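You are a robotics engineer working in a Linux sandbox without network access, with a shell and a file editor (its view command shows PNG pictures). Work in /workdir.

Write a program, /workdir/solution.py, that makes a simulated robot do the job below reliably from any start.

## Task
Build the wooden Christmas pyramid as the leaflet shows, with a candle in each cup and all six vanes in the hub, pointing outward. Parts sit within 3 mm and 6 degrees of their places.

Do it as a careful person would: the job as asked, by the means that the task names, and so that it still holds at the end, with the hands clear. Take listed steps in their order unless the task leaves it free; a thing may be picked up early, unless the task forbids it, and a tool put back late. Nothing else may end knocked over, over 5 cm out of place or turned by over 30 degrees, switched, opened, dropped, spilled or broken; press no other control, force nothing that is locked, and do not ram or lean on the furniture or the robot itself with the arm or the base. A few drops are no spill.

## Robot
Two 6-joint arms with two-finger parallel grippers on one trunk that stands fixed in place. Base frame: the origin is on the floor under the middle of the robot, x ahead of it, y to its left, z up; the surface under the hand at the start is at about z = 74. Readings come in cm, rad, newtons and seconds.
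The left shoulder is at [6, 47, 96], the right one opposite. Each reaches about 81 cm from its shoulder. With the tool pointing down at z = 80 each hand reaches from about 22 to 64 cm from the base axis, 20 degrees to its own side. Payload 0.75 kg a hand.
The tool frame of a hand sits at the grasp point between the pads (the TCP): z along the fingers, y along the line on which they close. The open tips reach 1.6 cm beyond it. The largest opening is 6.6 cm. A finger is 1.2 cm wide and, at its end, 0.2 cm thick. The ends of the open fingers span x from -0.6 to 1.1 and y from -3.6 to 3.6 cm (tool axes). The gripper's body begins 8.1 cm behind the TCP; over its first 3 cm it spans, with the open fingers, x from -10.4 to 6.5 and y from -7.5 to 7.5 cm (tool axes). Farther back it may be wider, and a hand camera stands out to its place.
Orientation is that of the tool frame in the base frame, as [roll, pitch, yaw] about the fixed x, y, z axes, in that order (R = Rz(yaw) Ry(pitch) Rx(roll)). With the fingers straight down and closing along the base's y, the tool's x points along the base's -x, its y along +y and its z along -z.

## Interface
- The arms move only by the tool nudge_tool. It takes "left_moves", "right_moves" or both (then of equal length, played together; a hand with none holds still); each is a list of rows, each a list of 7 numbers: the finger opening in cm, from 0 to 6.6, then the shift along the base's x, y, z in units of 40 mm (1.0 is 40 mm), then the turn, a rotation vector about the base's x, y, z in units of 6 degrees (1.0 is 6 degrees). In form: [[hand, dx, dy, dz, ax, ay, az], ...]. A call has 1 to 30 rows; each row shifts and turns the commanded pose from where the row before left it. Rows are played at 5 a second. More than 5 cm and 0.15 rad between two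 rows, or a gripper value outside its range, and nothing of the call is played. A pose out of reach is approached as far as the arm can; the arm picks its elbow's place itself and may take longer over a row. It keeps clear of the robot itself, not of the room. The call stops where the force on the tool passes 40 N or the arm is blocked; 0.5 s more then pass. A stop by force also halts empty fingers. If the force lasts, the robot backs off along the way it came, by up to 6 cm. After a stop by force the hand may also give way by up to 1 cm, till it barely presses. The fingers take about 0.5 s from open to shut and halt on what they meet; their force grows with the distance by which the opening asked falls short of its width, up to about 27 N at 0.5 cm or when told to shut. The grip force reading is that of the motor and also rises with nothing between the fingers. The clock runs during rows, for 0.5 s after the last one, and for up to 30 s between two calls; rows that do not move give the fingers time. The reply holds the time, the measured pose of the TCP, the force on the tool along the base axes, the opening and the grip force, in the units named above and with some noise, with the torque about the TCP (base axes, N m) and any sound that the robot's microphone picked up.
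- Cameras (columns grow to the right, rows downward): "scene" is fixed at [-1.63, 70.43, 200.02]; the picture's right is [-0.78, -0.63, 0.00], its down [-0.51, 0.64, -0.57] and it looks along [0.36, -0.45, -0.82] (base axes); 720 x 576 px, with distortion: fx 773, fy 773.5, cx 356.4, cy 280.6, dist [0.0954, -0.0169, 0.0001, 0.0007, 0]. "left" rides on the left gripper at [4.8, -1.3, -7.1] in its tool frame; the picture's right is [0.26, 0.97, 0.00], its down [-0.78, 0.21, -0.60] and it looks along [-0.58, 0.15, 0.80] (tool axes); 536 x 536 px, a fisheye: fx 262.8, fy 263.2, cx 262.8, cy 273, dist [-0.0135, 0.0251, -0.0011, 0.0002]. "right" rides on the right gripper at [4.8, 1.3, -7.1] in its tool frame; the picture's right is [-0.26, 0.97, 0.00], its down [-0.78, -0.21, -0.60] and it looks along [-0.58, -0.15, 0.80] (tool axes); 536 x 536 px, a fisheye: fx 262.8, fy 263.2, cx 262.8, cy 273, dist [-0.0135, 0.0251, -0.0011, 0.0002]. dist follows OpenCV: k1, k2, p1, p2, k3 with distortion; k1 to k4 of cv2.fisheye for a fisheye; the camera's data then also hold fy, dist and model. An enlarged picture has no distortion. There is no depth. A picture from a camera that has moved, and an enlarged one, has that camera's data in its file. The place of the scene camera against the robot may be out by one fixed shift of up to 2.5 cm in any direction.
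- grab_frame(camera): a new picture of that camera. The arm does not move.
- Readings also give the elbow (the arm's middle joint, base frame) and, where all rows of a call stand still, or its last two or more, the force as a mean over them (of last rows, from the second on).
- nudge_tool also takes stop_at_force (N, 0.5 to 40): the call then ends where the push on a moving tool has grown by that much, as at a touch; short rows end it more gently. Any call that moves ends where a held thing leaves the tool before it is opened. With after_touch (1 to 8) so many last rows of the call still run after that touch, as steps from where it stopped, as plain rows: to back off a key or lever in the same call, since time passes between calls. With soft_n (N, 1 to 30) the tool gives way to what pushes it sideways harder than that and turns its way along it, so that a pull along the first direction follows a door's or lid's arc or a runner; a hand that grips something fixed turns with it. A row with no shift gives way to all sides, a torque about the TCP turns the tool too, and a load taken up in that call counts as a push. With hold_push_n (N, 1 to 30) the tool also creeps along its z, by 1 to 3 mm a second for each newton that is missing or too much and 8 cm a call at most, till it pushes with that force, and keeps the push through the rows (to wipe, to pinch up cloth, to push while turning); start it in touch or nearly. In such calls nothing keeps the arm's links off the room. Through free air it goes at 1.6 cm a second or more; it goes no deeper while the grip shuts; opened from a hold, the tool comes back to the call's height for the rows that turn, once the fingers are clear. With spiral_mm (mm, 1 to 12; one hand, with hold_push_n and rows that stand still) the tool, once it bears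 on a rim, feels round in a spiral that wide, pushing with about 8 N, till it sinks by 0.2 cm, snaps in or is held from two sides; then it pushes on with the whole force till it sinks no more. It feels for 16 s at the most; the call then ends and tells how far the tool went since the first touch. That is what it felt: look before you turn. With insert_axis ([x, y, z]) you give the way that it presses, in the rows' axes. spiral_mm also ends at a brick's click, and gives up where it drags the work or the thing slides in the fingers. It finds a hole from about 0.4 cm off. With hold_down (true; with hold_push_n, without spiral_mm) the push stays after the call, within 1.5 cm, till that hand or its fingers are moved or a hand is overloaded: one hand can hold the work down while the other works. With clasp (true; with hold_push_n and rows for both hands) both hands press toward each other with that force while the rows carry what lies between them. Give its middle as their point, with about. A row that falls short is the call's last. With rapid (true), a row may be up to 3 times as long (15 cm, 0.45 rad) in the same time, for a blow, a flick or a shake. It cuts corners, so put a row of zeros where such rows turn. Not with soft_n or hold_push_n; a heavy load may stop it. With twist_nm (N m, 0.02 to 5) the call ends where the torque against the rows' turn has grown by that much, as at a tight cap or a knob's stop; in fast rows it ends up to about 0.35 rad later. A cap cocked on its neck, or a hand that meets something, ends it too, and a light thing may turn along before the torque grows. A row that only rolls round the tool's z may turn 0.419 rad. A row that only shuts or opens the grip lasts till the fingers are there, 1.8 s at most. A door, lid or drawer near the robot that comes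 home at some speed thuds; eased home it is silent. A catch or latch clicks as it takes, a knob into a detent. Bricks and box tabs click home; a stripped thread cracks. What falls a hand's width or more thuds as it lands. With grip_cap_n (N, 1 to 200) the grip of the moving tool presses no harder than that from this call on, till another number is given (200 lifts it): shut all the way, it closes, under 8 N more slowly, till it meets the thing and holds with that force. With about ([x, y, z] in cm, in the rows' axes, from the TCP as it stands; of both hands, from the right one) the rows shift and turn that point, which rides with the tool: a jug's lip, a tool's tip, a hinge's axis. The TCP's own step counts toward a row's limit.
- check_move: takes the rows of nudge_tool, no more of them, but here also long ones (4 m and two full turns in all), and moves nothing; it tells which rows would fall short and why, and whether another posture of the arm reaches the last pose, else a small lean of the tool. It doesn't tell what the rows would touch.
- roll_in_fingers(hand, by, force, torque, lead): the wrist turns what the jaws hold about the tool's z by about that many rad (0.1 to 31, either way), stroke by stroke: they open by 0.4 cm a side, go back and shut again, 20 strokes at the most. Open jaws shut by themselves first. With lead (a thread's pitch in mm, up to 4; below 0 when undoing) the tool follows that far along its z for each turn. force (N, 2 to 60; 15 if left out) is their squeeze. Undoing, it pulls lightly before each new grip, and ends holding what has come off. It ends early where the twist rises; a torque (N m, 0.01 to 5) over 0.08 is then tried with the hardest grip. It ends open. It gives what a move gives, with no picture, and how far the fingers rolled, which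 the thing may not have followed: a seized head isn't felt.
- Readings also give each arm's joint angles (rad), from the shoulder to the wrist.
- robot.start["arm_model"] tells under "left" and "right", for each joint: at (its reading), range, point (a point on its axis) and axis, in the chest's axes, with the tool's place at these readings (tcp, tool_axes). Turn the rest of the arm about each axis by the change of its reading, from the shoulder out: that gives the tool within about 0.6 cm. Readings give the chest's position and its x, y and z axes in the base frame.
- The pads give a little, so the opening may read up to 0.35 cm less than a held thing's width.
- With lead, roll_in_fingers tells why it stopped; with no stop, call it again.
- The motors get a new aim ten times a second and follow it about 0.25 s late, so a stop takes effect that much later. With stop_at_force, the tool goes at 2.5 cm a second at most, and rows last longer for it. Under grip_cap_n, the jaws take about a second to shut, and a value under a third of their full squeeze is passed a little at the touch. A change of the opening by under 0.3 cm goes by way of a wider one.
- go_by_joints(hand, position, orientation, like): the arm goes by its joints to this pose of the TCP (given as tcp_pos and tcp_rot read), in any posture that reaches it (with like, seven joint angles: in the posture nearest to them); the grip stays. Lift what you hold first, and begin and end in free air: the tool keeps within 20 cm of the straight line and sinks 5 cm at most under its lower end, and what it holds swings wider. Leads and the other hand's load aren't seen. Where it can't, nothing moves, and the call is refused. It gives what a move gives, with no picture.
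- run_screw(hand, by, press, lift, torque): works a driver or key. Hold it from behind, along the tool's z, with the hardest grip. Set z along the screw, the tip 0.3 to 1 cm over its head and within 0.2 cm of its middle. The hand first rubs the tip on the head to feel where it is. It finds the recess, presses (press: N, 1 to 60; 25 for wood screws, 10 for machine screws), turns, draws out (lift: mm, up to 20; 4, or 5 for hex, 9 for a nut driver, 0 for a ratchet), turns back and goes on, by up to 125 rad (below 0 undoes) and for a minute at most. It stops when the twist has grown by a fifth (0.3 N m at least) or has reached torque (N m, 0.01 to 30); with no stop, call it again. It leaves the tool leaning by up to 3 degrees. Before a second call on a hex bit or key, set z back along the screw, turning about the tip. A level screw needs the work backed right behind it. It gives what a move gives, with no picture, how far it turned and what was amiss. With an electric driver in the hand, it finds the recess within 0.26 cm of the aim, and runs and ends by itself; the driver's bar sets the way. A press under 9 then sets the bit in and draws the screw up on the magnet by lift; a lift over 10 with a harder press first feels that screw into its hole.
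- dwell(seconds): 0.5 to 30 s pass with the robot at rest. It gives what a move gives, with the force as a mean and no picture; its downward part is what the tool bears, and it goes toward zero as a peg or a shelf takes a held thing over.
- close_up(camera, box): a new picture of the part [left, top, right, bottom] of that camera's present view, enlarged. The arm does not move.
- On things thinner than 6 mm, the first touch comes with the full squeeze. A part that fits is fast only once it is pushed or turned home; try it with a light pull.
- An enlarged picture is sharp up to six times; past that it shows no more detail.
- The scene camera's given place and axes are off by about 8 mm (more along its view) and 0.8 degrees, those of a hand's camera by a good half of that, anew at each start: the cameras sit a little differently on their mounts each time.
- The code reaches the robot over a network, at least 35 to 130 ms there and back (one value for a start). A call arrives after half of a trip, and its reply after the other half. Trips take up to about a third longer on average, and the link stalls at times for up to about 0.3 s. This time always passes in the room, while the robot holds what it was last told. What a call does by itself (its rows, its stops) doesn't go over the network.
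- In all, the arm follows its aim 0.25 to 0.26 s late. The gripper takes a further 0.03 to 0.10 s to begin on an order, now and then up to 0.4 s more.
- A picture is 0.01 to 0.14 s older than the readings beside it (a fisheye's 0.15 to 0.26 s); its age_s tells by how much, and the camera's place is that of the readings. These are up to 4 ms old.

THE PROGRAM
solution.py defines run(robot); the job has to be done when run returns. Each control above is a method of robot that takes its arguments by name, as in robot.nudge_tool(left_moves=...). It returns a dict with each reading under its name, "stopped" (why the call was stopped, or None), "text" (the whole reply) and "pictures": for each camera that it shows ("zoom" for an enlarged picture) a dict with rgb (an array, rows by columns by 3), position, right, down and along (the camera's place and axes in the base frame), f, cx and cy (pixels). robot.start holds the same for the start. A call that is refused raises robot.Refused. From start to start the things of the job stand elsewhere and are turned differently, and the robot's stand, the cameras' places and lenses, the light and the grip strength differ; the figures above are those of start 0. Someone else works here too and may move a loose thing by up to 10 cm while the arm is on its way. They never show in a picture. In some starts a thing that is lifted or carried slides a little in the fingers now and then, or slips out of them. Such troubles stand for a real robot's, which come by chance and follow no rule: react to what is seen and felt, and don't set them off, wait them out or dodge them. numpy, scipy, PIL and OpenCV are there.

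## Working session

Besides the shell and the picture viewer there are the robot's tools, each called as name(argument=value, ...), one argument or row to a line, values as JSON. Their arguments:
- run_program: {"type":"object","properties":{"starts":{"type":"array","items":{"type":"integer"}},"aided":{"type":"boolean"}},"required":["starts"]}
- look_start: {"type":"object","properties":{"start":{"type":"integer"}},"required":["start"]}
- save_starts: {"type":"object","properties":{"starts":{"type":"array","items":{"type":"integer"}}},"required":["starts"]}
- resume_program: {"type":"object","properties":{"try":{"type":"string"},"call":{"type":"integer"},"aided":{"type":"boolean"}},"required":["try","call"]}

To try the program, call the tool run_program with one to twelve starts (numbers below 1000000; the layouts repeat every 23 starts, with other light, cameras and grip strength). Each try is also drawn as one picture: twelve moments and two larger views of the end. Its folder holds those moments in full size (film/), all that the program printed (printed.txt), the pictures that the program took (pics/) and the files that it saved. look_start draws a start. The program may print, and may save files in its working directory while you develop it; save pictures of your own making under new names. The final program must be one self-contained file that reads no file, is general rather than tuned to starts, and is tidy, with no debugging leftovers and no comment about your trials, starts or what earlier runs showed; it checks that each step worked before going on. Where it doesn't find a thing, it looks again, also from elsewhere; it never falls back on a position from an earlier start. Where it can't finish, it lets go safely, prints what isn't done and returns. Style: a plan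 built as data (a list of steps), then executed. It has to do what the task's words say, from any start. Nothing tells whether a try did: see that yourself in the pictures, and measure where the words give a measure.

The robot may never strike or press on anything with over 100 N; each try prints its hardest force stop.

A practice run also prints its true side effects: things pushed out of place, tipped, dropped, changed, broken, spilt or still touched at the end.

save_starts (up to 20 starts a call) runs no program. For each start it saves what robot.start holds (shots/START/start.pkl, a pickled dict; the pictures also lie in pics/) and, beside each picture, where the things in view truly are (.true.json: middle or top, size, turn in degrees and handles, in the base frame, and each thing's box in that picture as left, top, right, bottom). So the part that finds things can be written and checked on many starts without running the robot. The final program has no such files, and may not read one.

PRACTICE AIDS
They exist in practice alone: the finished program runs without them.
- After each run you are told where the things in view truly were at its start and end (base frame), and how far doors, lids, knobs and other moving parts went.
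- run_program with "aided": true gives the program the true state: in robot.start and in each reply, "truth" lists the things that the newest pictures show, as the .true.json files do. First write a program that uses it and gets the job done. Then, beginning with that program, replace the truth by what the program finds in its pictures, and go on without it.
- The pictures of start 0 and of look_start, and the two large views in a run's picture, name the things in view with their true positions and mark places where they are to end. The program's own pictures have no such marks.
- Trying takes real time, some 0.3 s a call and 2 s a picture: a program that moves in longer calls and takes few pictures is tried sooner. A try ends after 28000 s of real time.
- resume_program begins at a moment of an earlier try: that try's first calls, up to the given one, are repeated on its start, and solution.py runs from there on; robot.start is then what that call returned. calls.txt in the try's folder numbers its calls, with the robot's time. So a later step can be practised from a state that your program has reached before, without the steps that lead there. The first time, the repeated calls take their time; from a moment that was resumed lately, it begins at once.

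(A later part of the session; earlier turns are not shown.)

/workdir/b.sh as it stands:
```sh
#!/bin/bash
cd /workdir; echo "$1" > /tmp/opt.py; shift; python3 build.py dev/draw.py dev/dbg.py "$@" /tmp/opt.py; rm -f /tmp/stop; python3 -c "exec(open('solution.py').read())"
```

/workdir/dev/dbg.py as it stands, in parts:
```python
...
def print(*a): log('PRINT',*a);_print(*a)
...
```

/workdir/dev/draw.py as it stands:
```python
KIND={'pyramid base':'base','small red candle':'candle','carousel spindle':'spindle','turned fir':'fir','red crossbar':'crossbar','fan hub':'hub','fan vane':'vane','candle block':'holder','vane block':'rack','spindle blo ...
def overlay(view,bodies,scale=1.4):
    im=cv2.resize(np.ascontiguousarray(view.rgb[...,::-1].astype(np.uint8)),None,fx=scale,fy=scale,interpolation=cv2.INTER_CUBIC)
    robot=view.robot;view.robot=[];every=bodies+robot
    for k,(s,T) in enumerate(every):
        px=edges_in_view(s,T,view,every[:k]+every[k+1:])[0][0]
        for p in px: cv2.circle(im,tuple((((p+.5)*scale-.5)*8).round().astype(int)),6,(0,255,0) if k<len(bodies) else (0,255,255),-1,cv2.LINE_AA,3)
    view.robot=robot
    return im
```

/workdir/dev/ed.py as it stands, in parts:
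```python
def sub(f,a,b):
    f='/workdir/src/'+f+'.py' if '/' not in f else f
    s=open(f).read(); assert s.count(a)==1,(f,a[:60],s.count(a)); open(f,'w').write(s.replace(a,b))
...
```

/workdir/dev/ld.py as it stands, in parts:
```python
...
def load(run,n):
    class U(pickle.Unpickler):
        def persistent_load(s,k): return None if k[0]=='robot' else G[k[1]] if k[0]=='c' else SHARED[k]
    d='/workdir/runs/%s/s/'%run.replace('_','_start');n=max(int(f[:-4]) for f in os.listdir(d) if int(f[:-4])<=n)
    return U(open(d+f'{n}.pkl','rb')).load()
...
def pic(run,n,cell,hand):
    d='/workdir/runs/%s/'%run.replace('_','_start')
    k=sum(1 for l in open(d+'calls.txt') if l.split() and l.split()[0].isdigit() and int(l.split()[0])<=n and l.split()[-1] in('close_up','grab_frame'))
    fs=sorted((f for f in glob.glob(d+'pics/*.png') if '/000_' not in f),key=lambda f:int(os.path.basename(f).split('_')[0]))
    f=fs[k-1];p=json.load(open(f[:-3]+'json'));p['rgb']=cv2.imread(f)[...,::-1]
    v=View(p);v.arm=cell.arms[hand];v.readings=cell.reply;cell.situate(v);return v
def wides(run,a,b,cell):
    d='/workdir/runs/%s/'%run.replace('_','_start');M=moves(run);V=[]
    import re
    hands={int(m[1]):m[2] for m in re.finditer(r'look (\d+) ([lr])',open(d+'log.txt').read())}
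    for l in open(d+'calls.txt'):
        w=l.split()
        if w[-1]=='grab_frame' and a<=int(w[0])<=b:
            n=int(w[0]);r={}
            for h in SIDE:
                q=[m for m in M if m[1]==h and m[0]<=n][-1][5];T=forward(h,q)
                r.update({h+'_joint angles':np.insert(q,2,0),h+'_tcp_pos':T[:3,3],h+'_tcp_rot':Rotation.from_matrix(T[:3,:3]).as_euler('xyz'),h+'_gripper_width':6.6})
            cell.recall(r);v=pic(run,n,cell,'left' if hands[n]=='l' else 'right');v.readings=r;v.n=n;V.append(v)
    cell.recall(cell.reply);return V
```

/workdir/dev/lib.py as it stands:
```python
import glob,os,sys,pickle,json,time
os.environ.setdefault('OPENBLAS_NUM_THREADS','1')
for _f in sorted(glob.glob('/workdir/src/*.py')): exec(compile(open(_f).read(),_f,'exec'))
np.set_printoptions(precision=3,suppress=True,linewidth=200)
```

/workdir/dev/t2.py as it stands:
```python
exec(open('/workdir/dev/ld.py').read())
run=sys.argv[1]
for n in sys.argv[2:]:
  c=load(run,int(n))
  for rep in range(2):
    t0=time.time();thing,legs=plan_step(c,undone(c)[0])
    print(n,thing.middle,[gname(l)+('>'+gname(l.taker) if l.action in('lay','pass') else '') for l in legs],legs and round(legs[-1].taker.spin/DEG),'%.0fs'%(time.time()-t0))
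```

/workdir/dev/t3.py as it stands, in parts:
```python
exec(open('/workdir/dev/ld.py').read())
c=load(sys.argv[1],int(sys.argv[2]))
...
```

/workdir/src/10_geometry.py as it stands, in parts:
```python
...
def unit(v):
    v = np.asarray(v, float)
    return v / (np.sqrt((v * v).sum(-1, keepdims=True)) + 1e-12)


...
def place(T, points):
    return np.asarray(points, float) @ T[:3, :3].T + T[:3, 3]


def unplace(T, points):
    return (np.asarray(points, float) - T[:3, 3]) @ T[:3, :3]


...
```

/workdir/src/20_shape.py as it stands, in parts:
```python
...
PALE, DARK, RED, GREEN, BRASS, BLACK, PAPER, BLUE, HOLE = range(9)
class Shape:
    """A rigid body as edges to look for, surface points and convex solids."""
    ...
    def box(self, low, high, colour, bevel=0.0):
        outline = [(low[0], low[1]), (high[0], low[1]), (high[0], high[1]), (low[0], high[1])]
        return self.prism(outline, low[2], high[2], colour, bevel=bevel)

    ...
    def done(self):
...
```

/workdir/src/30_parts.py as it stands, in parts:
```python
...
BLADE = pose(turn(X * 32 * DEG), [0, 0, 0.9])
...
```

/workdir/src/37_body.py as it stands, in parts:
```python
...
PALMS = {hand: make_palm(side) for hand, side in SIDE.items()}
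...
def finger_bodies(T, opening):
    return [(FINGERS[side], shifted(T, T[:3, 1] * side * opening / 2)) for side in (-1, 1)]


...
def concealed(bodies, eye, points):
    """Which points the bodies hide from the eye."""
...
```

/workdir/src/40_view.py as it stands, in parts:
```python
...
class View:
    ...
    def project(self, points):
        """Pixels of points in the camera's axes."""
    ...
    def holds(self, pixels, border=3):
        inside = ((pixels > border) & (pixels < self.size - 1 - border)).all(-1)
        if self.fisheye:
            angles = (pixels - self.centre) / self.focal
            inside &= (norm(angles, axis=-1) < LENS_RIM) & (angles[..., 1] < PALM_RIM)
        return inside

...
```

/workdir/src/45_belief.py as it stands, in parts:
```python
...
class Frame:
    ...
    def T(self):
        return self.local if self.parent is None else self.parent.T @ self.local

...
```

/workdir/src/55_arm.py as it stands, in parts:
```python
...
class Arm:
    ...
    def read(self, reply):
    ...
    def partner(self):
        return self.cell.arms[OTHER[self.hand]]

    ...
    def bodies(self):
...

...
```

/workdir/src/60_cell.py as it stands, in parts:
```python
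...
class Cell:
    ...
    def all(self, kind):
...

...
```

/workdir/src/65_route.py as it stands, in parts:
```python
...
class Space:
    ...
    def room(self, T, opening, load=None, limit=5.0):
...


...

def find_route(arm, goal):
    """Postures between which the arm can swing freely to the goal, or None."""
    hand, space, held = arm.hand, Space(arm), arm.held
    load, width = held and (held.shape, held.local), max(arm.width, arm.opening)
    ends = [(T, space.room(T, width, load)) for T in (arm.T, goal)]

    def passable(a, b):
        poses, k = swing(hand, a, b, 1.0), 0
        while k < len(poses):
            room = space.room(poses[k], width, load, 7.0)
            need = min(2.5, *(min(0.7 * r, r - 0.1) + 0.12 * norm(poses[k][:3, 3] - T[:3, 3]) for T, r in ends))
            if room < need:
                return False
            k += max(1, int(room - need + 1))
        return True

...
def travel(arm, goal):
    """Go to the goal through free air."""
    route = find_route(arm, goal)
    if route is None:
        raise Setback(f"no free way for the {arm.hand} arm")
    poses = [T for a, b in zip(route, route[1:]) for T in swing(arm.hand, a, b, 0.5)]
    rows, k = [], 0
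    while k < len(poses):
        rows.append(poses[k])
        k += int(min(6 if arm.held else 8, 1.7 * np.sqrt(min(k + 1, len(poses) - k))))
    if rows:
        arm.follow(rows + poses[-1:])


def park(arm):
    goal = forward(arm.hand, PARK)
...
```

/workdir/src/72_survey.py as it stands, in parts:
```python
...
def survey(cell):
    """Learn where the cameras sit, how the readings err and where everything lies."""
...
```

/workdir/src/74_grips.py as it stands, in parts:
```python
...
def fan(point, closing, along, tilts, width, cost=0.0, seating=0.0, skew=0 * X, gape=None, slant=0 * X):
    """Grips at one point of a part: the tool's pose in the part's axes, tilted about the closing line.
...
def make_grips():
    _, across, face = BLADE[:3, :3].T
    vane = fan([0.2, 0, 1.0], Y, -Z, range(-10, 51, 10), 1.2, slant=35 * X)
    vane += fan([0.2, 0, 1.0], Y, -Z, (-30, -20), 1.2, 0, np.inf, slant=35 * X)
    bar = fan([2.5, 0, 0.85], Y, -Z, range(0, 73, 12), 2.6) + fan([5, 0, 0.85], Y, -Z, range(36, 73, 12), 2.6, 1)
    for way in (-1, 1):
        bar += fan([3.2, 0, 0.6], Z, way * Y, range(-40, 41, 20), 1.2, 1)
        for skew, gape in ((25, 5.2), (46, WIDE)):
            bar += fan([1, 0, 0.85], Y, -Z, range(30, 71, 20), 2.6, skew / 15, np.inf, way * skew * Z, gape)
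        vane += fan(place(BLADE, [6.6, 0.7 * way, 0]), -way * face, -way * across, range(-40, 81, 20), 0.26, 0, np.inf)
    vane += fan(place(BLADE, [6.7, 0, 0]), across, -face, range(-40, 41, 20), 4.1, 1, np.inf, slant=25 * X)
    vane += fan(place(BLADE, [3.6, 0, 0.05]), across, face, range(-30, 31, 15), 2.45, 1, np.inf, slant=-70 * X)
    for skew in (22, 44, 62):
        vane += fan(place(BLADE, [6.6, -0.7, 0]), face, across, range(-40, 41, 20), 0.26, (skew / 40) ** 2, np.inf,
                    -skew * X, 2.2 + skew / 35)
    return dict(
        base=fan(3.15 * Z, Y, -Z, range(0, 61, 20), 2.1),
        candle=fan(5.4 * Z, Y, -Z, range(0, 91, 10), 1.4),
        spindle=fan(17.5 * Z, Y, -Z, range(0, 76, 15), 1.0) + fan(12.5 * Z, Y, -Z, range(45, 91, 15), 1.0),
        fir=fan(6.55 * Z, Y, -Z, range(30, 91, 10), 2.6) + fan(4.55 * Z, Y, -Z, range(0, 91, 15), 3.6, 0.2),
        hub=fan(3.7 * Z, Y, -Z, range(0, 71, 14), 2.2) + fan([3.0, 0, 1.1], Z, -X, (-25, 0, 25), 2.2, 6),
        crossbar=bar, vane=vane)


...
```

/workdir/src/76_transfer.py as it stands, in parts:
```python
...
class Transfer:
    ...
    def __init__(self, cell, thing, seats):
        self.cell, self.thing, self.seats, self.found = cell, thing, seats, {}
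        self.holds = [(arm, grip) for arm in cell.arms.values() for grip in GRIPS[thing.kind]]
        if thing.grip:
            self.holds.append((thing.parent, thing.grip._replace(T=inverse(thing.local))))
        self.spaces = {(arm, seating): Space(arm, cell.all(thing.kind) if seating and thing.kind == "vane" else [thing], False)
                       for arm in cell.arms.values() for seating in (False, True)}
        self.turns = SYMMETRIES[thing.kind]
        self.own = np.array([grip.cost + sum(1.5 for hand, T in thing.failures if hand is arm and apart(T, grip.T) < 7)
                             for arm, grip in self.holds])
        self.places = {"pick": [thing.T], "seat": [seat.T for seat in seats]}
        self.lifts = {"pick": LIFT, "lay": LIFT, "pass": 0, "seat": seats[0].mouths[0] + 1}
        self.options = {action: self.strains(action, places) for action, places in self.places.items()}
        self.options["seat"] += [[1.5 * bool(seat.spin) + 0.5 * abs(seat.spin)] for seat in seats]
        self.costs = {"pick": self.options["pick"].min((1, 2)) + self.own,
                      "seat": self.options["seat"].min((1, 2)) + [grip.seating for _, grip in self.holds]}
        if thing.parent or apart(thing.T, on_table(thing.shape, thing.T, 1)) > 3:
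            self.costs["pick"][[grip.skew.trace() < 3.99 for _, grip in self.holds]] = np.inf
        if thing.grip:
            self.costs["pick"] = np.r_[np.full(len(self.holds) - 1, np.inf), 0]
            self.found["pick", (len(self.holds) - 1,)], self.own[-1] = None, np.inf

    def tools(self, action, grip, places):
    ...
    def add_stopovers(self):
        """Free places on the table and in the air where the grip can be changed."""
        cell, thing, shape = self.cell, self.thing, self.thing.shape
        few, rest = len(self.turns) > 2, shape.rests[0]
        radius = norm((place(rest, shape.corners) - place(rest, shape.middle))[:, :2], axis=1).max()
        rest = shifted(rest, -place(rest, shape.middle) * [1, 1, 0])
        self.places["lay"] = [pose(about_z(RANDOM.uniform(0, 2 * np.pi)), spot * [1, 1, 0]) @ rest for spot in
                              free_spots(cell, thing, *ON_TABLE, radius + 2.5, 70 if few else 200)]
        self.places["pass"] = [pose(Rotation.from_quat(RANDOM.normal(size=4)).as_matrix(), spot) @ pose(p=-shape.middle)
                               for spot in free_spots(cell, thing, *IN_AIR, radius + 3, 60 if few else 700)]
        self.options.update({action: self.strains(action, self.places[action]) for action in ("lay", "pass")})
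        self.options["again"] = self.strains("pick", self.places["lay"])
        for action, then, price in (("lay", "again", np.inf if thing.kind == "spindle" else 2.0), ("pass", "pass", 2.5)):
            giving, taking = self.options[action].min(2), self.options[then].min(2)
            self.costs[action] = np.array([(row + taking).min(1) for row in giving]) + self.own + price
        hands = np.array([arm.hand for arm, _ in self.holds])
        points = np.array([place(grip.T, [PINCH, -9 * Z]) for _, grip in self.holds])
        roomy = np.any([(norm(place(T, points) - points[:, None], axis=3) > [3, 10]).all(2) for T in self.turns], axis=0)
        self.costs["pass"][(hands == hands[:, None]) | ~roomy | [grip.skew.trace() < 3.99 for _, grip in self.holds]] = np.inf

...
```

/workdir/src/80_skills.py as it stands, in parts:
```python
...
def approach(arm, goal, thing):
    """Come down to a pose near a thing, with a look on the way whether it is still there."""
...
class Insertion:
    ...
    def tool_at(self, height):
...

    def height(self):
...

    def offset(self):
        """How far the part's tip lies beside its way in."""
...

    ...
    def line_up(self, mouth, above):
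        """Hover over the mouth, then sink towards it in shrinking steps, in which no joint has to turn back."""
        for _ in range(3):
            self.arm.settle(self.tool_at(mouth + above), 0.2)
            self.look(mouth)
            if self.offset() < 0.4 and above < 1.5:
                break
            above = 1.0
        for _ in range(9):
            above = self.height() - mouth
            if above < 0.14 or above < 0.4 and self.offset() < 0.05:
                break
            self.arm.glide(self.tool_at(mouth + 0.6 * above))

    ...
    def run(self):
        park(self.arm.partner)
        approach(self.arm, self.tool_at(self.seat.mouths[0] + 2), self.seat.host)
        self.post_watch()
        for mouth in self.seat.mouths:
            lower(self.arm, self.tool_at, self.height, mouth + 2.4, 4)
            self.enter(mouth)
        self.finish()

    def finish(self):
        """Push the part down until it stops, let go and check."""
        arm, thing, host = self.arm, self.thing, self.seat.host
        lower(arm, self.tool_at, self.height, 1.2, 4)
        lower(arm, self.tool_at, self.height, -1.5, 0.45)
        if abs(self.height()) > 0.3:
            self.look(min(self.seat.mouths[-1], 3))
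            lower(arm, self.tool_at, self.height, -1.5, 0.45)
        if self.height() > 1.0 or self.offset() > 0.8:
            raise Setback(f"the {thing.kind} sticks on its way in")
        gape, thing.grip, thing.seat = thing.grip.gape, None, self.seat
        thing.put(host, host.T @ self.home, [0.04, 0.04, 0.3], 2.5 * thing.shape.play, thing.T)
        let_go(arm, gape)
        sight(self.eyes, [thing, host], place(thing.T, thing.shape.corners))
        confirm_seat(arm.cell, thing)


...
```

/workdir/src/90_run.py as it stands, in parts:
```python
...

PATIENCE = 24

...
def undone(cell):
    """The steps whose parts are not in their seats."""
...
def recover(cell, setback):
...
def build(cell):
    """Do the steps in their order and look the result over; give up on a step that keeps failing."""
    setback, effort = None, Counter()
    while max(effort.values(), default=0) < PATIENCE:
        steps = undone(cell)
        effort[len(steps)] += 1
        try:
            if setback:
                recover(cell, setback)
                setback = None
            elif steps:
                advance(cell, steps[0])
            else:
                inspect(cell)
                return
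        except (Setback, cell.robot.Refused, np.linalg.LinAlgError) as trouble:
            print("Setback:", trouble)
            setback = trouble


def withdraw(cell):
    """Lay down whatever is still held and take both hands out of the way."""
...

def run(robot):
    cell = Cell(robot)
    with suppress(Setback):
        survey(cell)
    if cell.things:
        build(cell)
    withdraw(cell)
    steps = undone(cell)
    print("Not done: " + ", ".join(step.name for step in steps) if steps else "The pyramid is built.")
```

```bash
cd /workdir && cat > dev/t4.py <<'E'
exec(open('/workdir/dev/ld.py').read())
import re
out=[]
for run in ['024_2','024_21','024_20','024_17']:
    d='/workdir/runs/%s/'%run.replace('_','_start')
    snaps=sorted(int(f[:-4]) for f in os.listdir(d+'s'))
    hands={int(m[1]):m[2] for m in re.finditer(r'look (\d+) ([lr])',open(d+'log.txt').read())}
    for l in open(d+'calls.txt'):
        w=l.split()
        if w[-1]=='grab_frame' and int(w[0])-4 in snaps:
            n=int(w[0]);c=load(run,n-4);h='left' if hands[n]=='l' else 'right';a=c.arms[h]
            p=unplace(a.camera.T,a.partner.camera.T[:3,3]);px=a.lens.project(p[None])
            if a.lens.holds(px)[0] and norm(p)<30 and not concealed(finger_bodies(a.T,a.width)+a.partner.bodies[:2],a.camera.T[:3,3],a.partner.camera.T[None,:3,3])[0]: out.append((norm(p),run,n,h,px[0],unit(unplace(a.partner.camera.T,a.camera.T[:3,3]))))
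out.sort(key=lambda o:o[0]);print(len(out));ims=[]
for _,run,n,h,px,dirn in out[:6]:
    c=load(run,n-4);v=pic(run,n,c,h);a=c.arms[h];s=4;print(run,n,round(_),dirn)
    im=cv2.resize(np.clip(255*(v.rgb[...,::-1]/255)**.6,0,255).astype(np.uint8),None,fx=s,fy=s,interpolation=cv2.INTER_CUBIC)
    def draw(P,col):
        for q in v.project(unplace(v.T,P)): cv2.circle(im,tuple(int(x*s+s/2) for x in q),1,col,-1)
    draw(place(a.partner.T,PALMS[a.partner.hand].edges[:,:3]),(0,255,255))
    draw(place(a.partner.camera.T,Shape().box([-2,-2,-2],[2,2,0],BLACK).done().edges[:,:3]),(0,0,255))
    im=np.pad(im,((240,240),(240,240),(0,0)));u,w=(px*s).astype(int);ims.append(im[w:w+480,u:u+480])
ims+=[0*ims[0]]*(6-len(ims))
cv2.imwrite('m.png',np.vstack([np.hstack(ims[:3]),np.hstack(ims[3:])]))
E
python3 dev/t4.py
```

```text
15
024_20 1229 19 [-0.669 -0.654  0.354]
024_2 979 21 [-0.725 -0.684  0.079]
024_2 706 21 [-0.72  -0.373  0.585]
024_17 1002 21 [0.701 0.115 0.703]
024_20 623 22 [-0.739 -0.462  0.491]
024_21 857 22 [-0.643 -0.587  0.491]
```

View /workdir/m.png

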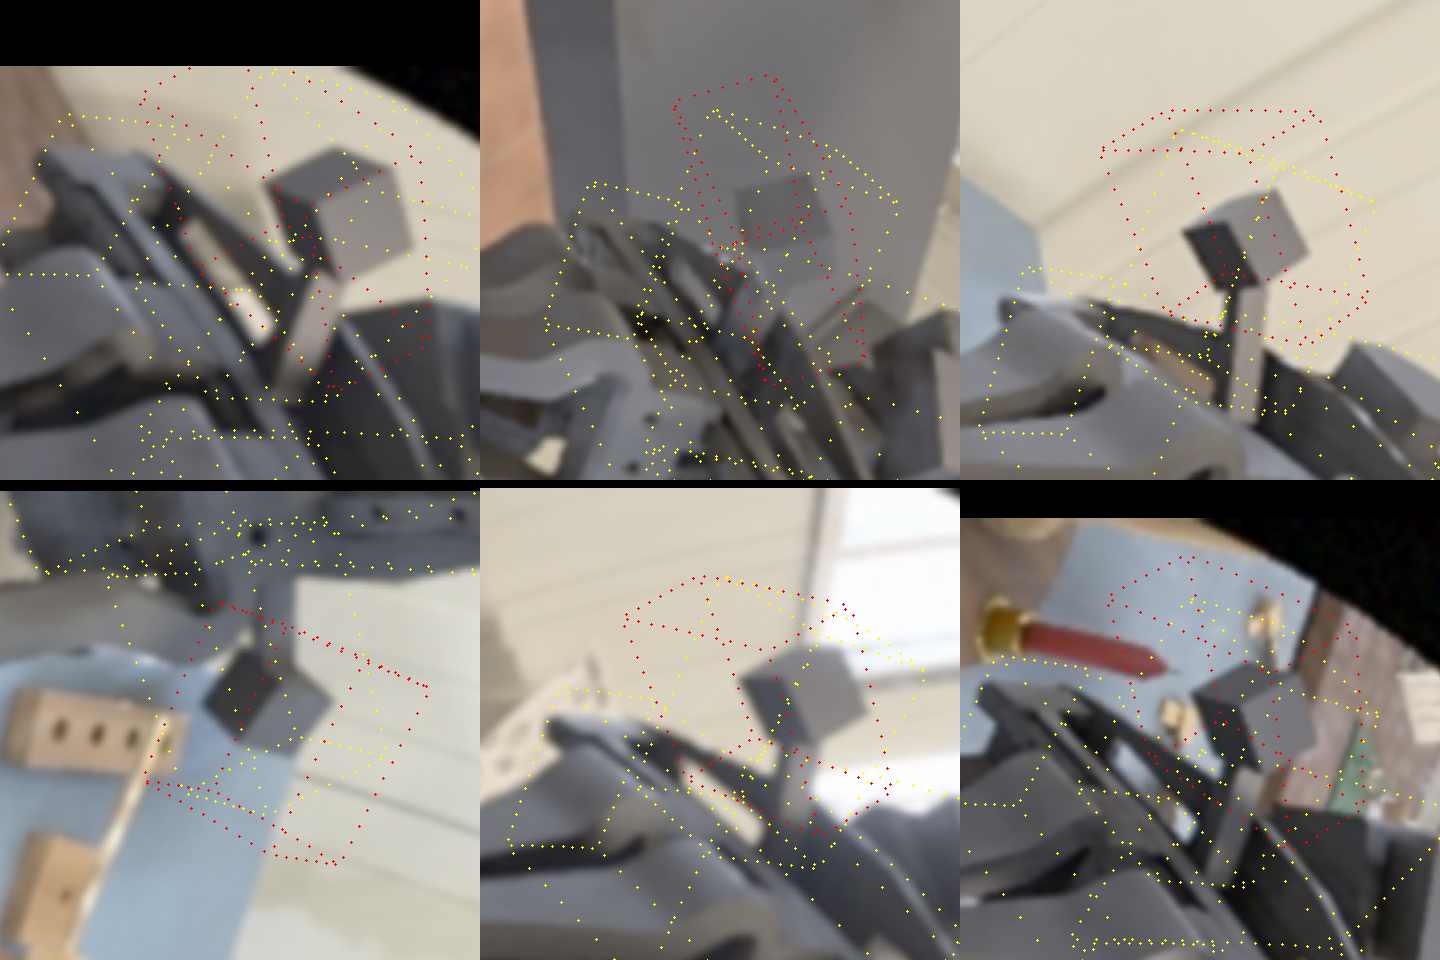

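```bash
cd /workdir && cp -r src bak/src_c && cat > /tmp/e.py <<'E'
exec(open('dev/ed.py').read())
sub('74_grips','''    vane += fan(place(BLADE, [6.7, 0, 0]), across, -face, range(-40, 41, 20), 4.1, 1, np.inf, slant=25 * X)
    vane += fan(place(BLADE, [3.6, 0, 0.05]), across, face, range(-30, 31, 15), 2.45, 1, np.inf, slant=-70 * X)
''','''    vane += fan(place(BLADE, [7.35, 0, 0]), across, -face, range(-40, 41, 20), 4.2, 1.5, np.inf, slant=25 * X)
    vane += fan(-1.2 * Z, Y, Z, range(-40, 41, 20), 0.36, 1, np.inf)
''')
sub('76_transfer','> [3, 10]).all(2)','> [2.1, 10]).all(2)')
sub('76_transfer','''            self.costs["pick"] = np.r_[np.full(len(self.holds) - 1, np.inf), 0]
''','''            self.costs["pick"] = np.r_[np.full(len(self.holds) - 1, np.inf), 0]
            self.costs["seat"][-1] += self.own[-1] - thing.grip.cost
''')
sub('80_skills','''        park(self.arm.partner)
        approach(self.arm, self.tool_at(self.seat.mouths[0] + 2), self.seat.host)
''','''        self.thing.failures.append((self.arm, self.thing.grip.T))
        park(self.arm.partner)
        approach(self.arm, self.tool_at(self.seat.mouths[0] + 2), self.seat.host)
''')
sub('80_skills','''        if self.height() > 1.0 or self.offset() > 0.8:''','''        if self.height() > max(1.0, self.seat.mouths[-1] / 7) or self.offset() > 0.8:''')
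sub('65_route','''def find_route(arm, goal):
    """Postures between which the arm can swing freely to the goal, or None."""''','''def find_route(arm, goal, narrows=0.0):
    """Postures between which the arm can swing freely to the goal, or None.

    The way may be about as tight as its ends are for so many cm of narrows, and has to widen from there on.
    """''')
sub('65_route','''            need = min(2.5, *(min(0.7 * r, r - 0.1) + 0.12 * norm(poses[k][:3, 3] - T[:3, 3]) for T, r in ends))
''','''            need = min(2.5, *(least + 0.12 * max(norm(poses[k][:3, 3] - T[:3, 3]) - narrows, 0) for T, least in ends))
''')
sub('65_route','''    ends = [(T, space.room(T, width, load)) for T in (arm.T, goal)]
''','''    ends = [(T, space.room(T, width, load)) for T in (arm.T, goal)]
    ends = [(T, min(0.7 * room, room - 0.1) - 0.015 * narrows) for T, room in ends]
''')
sub('65_route','''    route = find_route(arm, goal)
''','''    route = find_route(arm, goal) or find_route(arm, goal, 9.0)
''')
sub('90_run','PATIENCE = 24','PATIENCE = 50')
sub('90_run','''    cell = Cell(robot)
    with suppress(Setback):
        survey(cell)
    if cell.things:
        build(cell)
    withdraw(cell)
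    steps = undone(cell)
    print("Not done: " + ", ".join(step.name for step in steps) if steps else "The pyramid is built.")''','''    cell = Cell(robot)
    try:
        build(cell)
    finally:
        withdraw(cell)
        report(cell)''')
sub('90_run','''            if setback:
                recover(cell, setback)
                setback = None
''','''            if cell.kit[0].origin is None:
                survey(cell)
            elif setback:
                recover(cell, setback)
                setback = None
''')
sub('90_run','''def run(robot):''','''def report(cell):
    faults = [step.name for step in undone(cell)]
    faults += [f"{thing.kind} pushed fully home" for thing in cell.things if thing.seat and not thing.seat.holds(thing)]
    print("Not done: " + ", ".join(faults) if faults else "The pyramid is built.")


def run(robot):''')
E
python3 /tmp/e.py && python3 dev/t2.py 024_2 859 946 1052 1099; python3 dev/t2.py 024_3 239; cat dev/ed.py
```

```text
859 [38.755 13.138 75.083] ['picR0.26/48~62', 'pasR0.26/79>pasL1.2/43', 'seaL1.2/11'] 0 7s
859 [38.755 13.138 75.083] ['picR0.26/48~62', 'pasR0.26/57^>pasL1.2/69', 'seaL1.2/11'] 0 9s
946 [40.744 13.276 75.085] ['picL0.26/15^~44', 'pasL0.26/36^>pasR0.36/34', 'pasR0.36/121^>pasL1.2/51', 'seaL1.2/10'] 0 9s
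946 [40.744 13.276 75.085] ['picL0.26/15^~44', 'pasL0.26/51>pasR0.36/32', 'pasR0.36/110^>pasL1.2/70', 'seaL1.2/20'] 0 7s
1052 [ 48.071 -33.898  75.298] ['picR0.36/34^', 'pasR0.36/97>pasL1.2/73', 'seaL1.2/10'] 0 3s
1052 [ 48.071 -33.898  75.298] ['picR0.36/41', 'pasR0.36/93^>pasL1.2/58^', 'seaL1.2/10'] 0 3s
1099 [ 43.798 -36.933  75.297] ['picR0.36/41^', 'pasR0.36/67>pasL1.2/67', 'seaL1.2/27^'] 0 1s
1099 [ 43.798 -36.933  75.297] ['picR0.36/45^', 'pasR0.36/99>pasL1.2/61', 'seaL1.2/20'] 0 1s
239 [61.45   6.536 92.484] ['seaL1.4/68'] 0 0s
239 [61.45   6.536 92.484] ['seaL1.4/68'] 0 0s
def sub(f,a,b):
    f='/workdir/src/'+f+'.py' if '/' not in f else f
    s=open(f).read(); assert s.count(a)==1,(f,a[:60],s.count(a)); open(f,'w').write(s.replace(a,b))
def cut(f,a,b,new):
    f='/workdir/src/'+f+'.py';s=open(f).read();i=s.index(a);j=s.index(b,i) if b else len(s);open(f,'w').write(s[:i]+new+s[j:])
```

```bash
cd /workdir && cat > /tmp/e.py <<'E'
exec(open('dev/ed.py').read())
sub('90_run','''            if cell.kit[0].origin is None:
                survey(cell)
            elif setback:
''','''            if setback:
''')
sub('90_run','''    try:
        build(cell)
    finally:''','''    try:
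        for _ in range(3):
            with suppress(Setback):
                survey(cell)
            if cell.things:
                build(cell)
                break
    finally:''')
E
python3 /tmp/e.py && ./b.sh "D.limit=5400" && df -h /workdir | tail -1 && tail -28 src/90_run.py
```

```text
/dev/vda        252G  6.8G   75G   9% /
def withdraw(cell):
    """Lay down whatever is still held and take both hands out of the way."""
    for arm in sorted(cell.arms.values(), key=lambda arm: not arm.held) * 3:
        with suppress(Setback):
            free_hands(cell)
            if arm.held:
                put_aside(arm)
            park(arm)


def report(cell):
    faults = [step.name for step in undone(cell)]
    faults += [f"{thing.kind} pushed fully home" for thing in cell.things if thing.seat and not thing.seat.holds(thing)]
    print("Not done: " + ", ".join(faults) if faults else "The pyramid is built.")


def run(robot):
    cell = Cell(robot)
    try:
        for _ in range(3):
            with suppress(Setback):
                survey(cell)
            if cell.things:
                build(cell)
                break
    finally:
        withdraw(cell)
        report(cell)
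```

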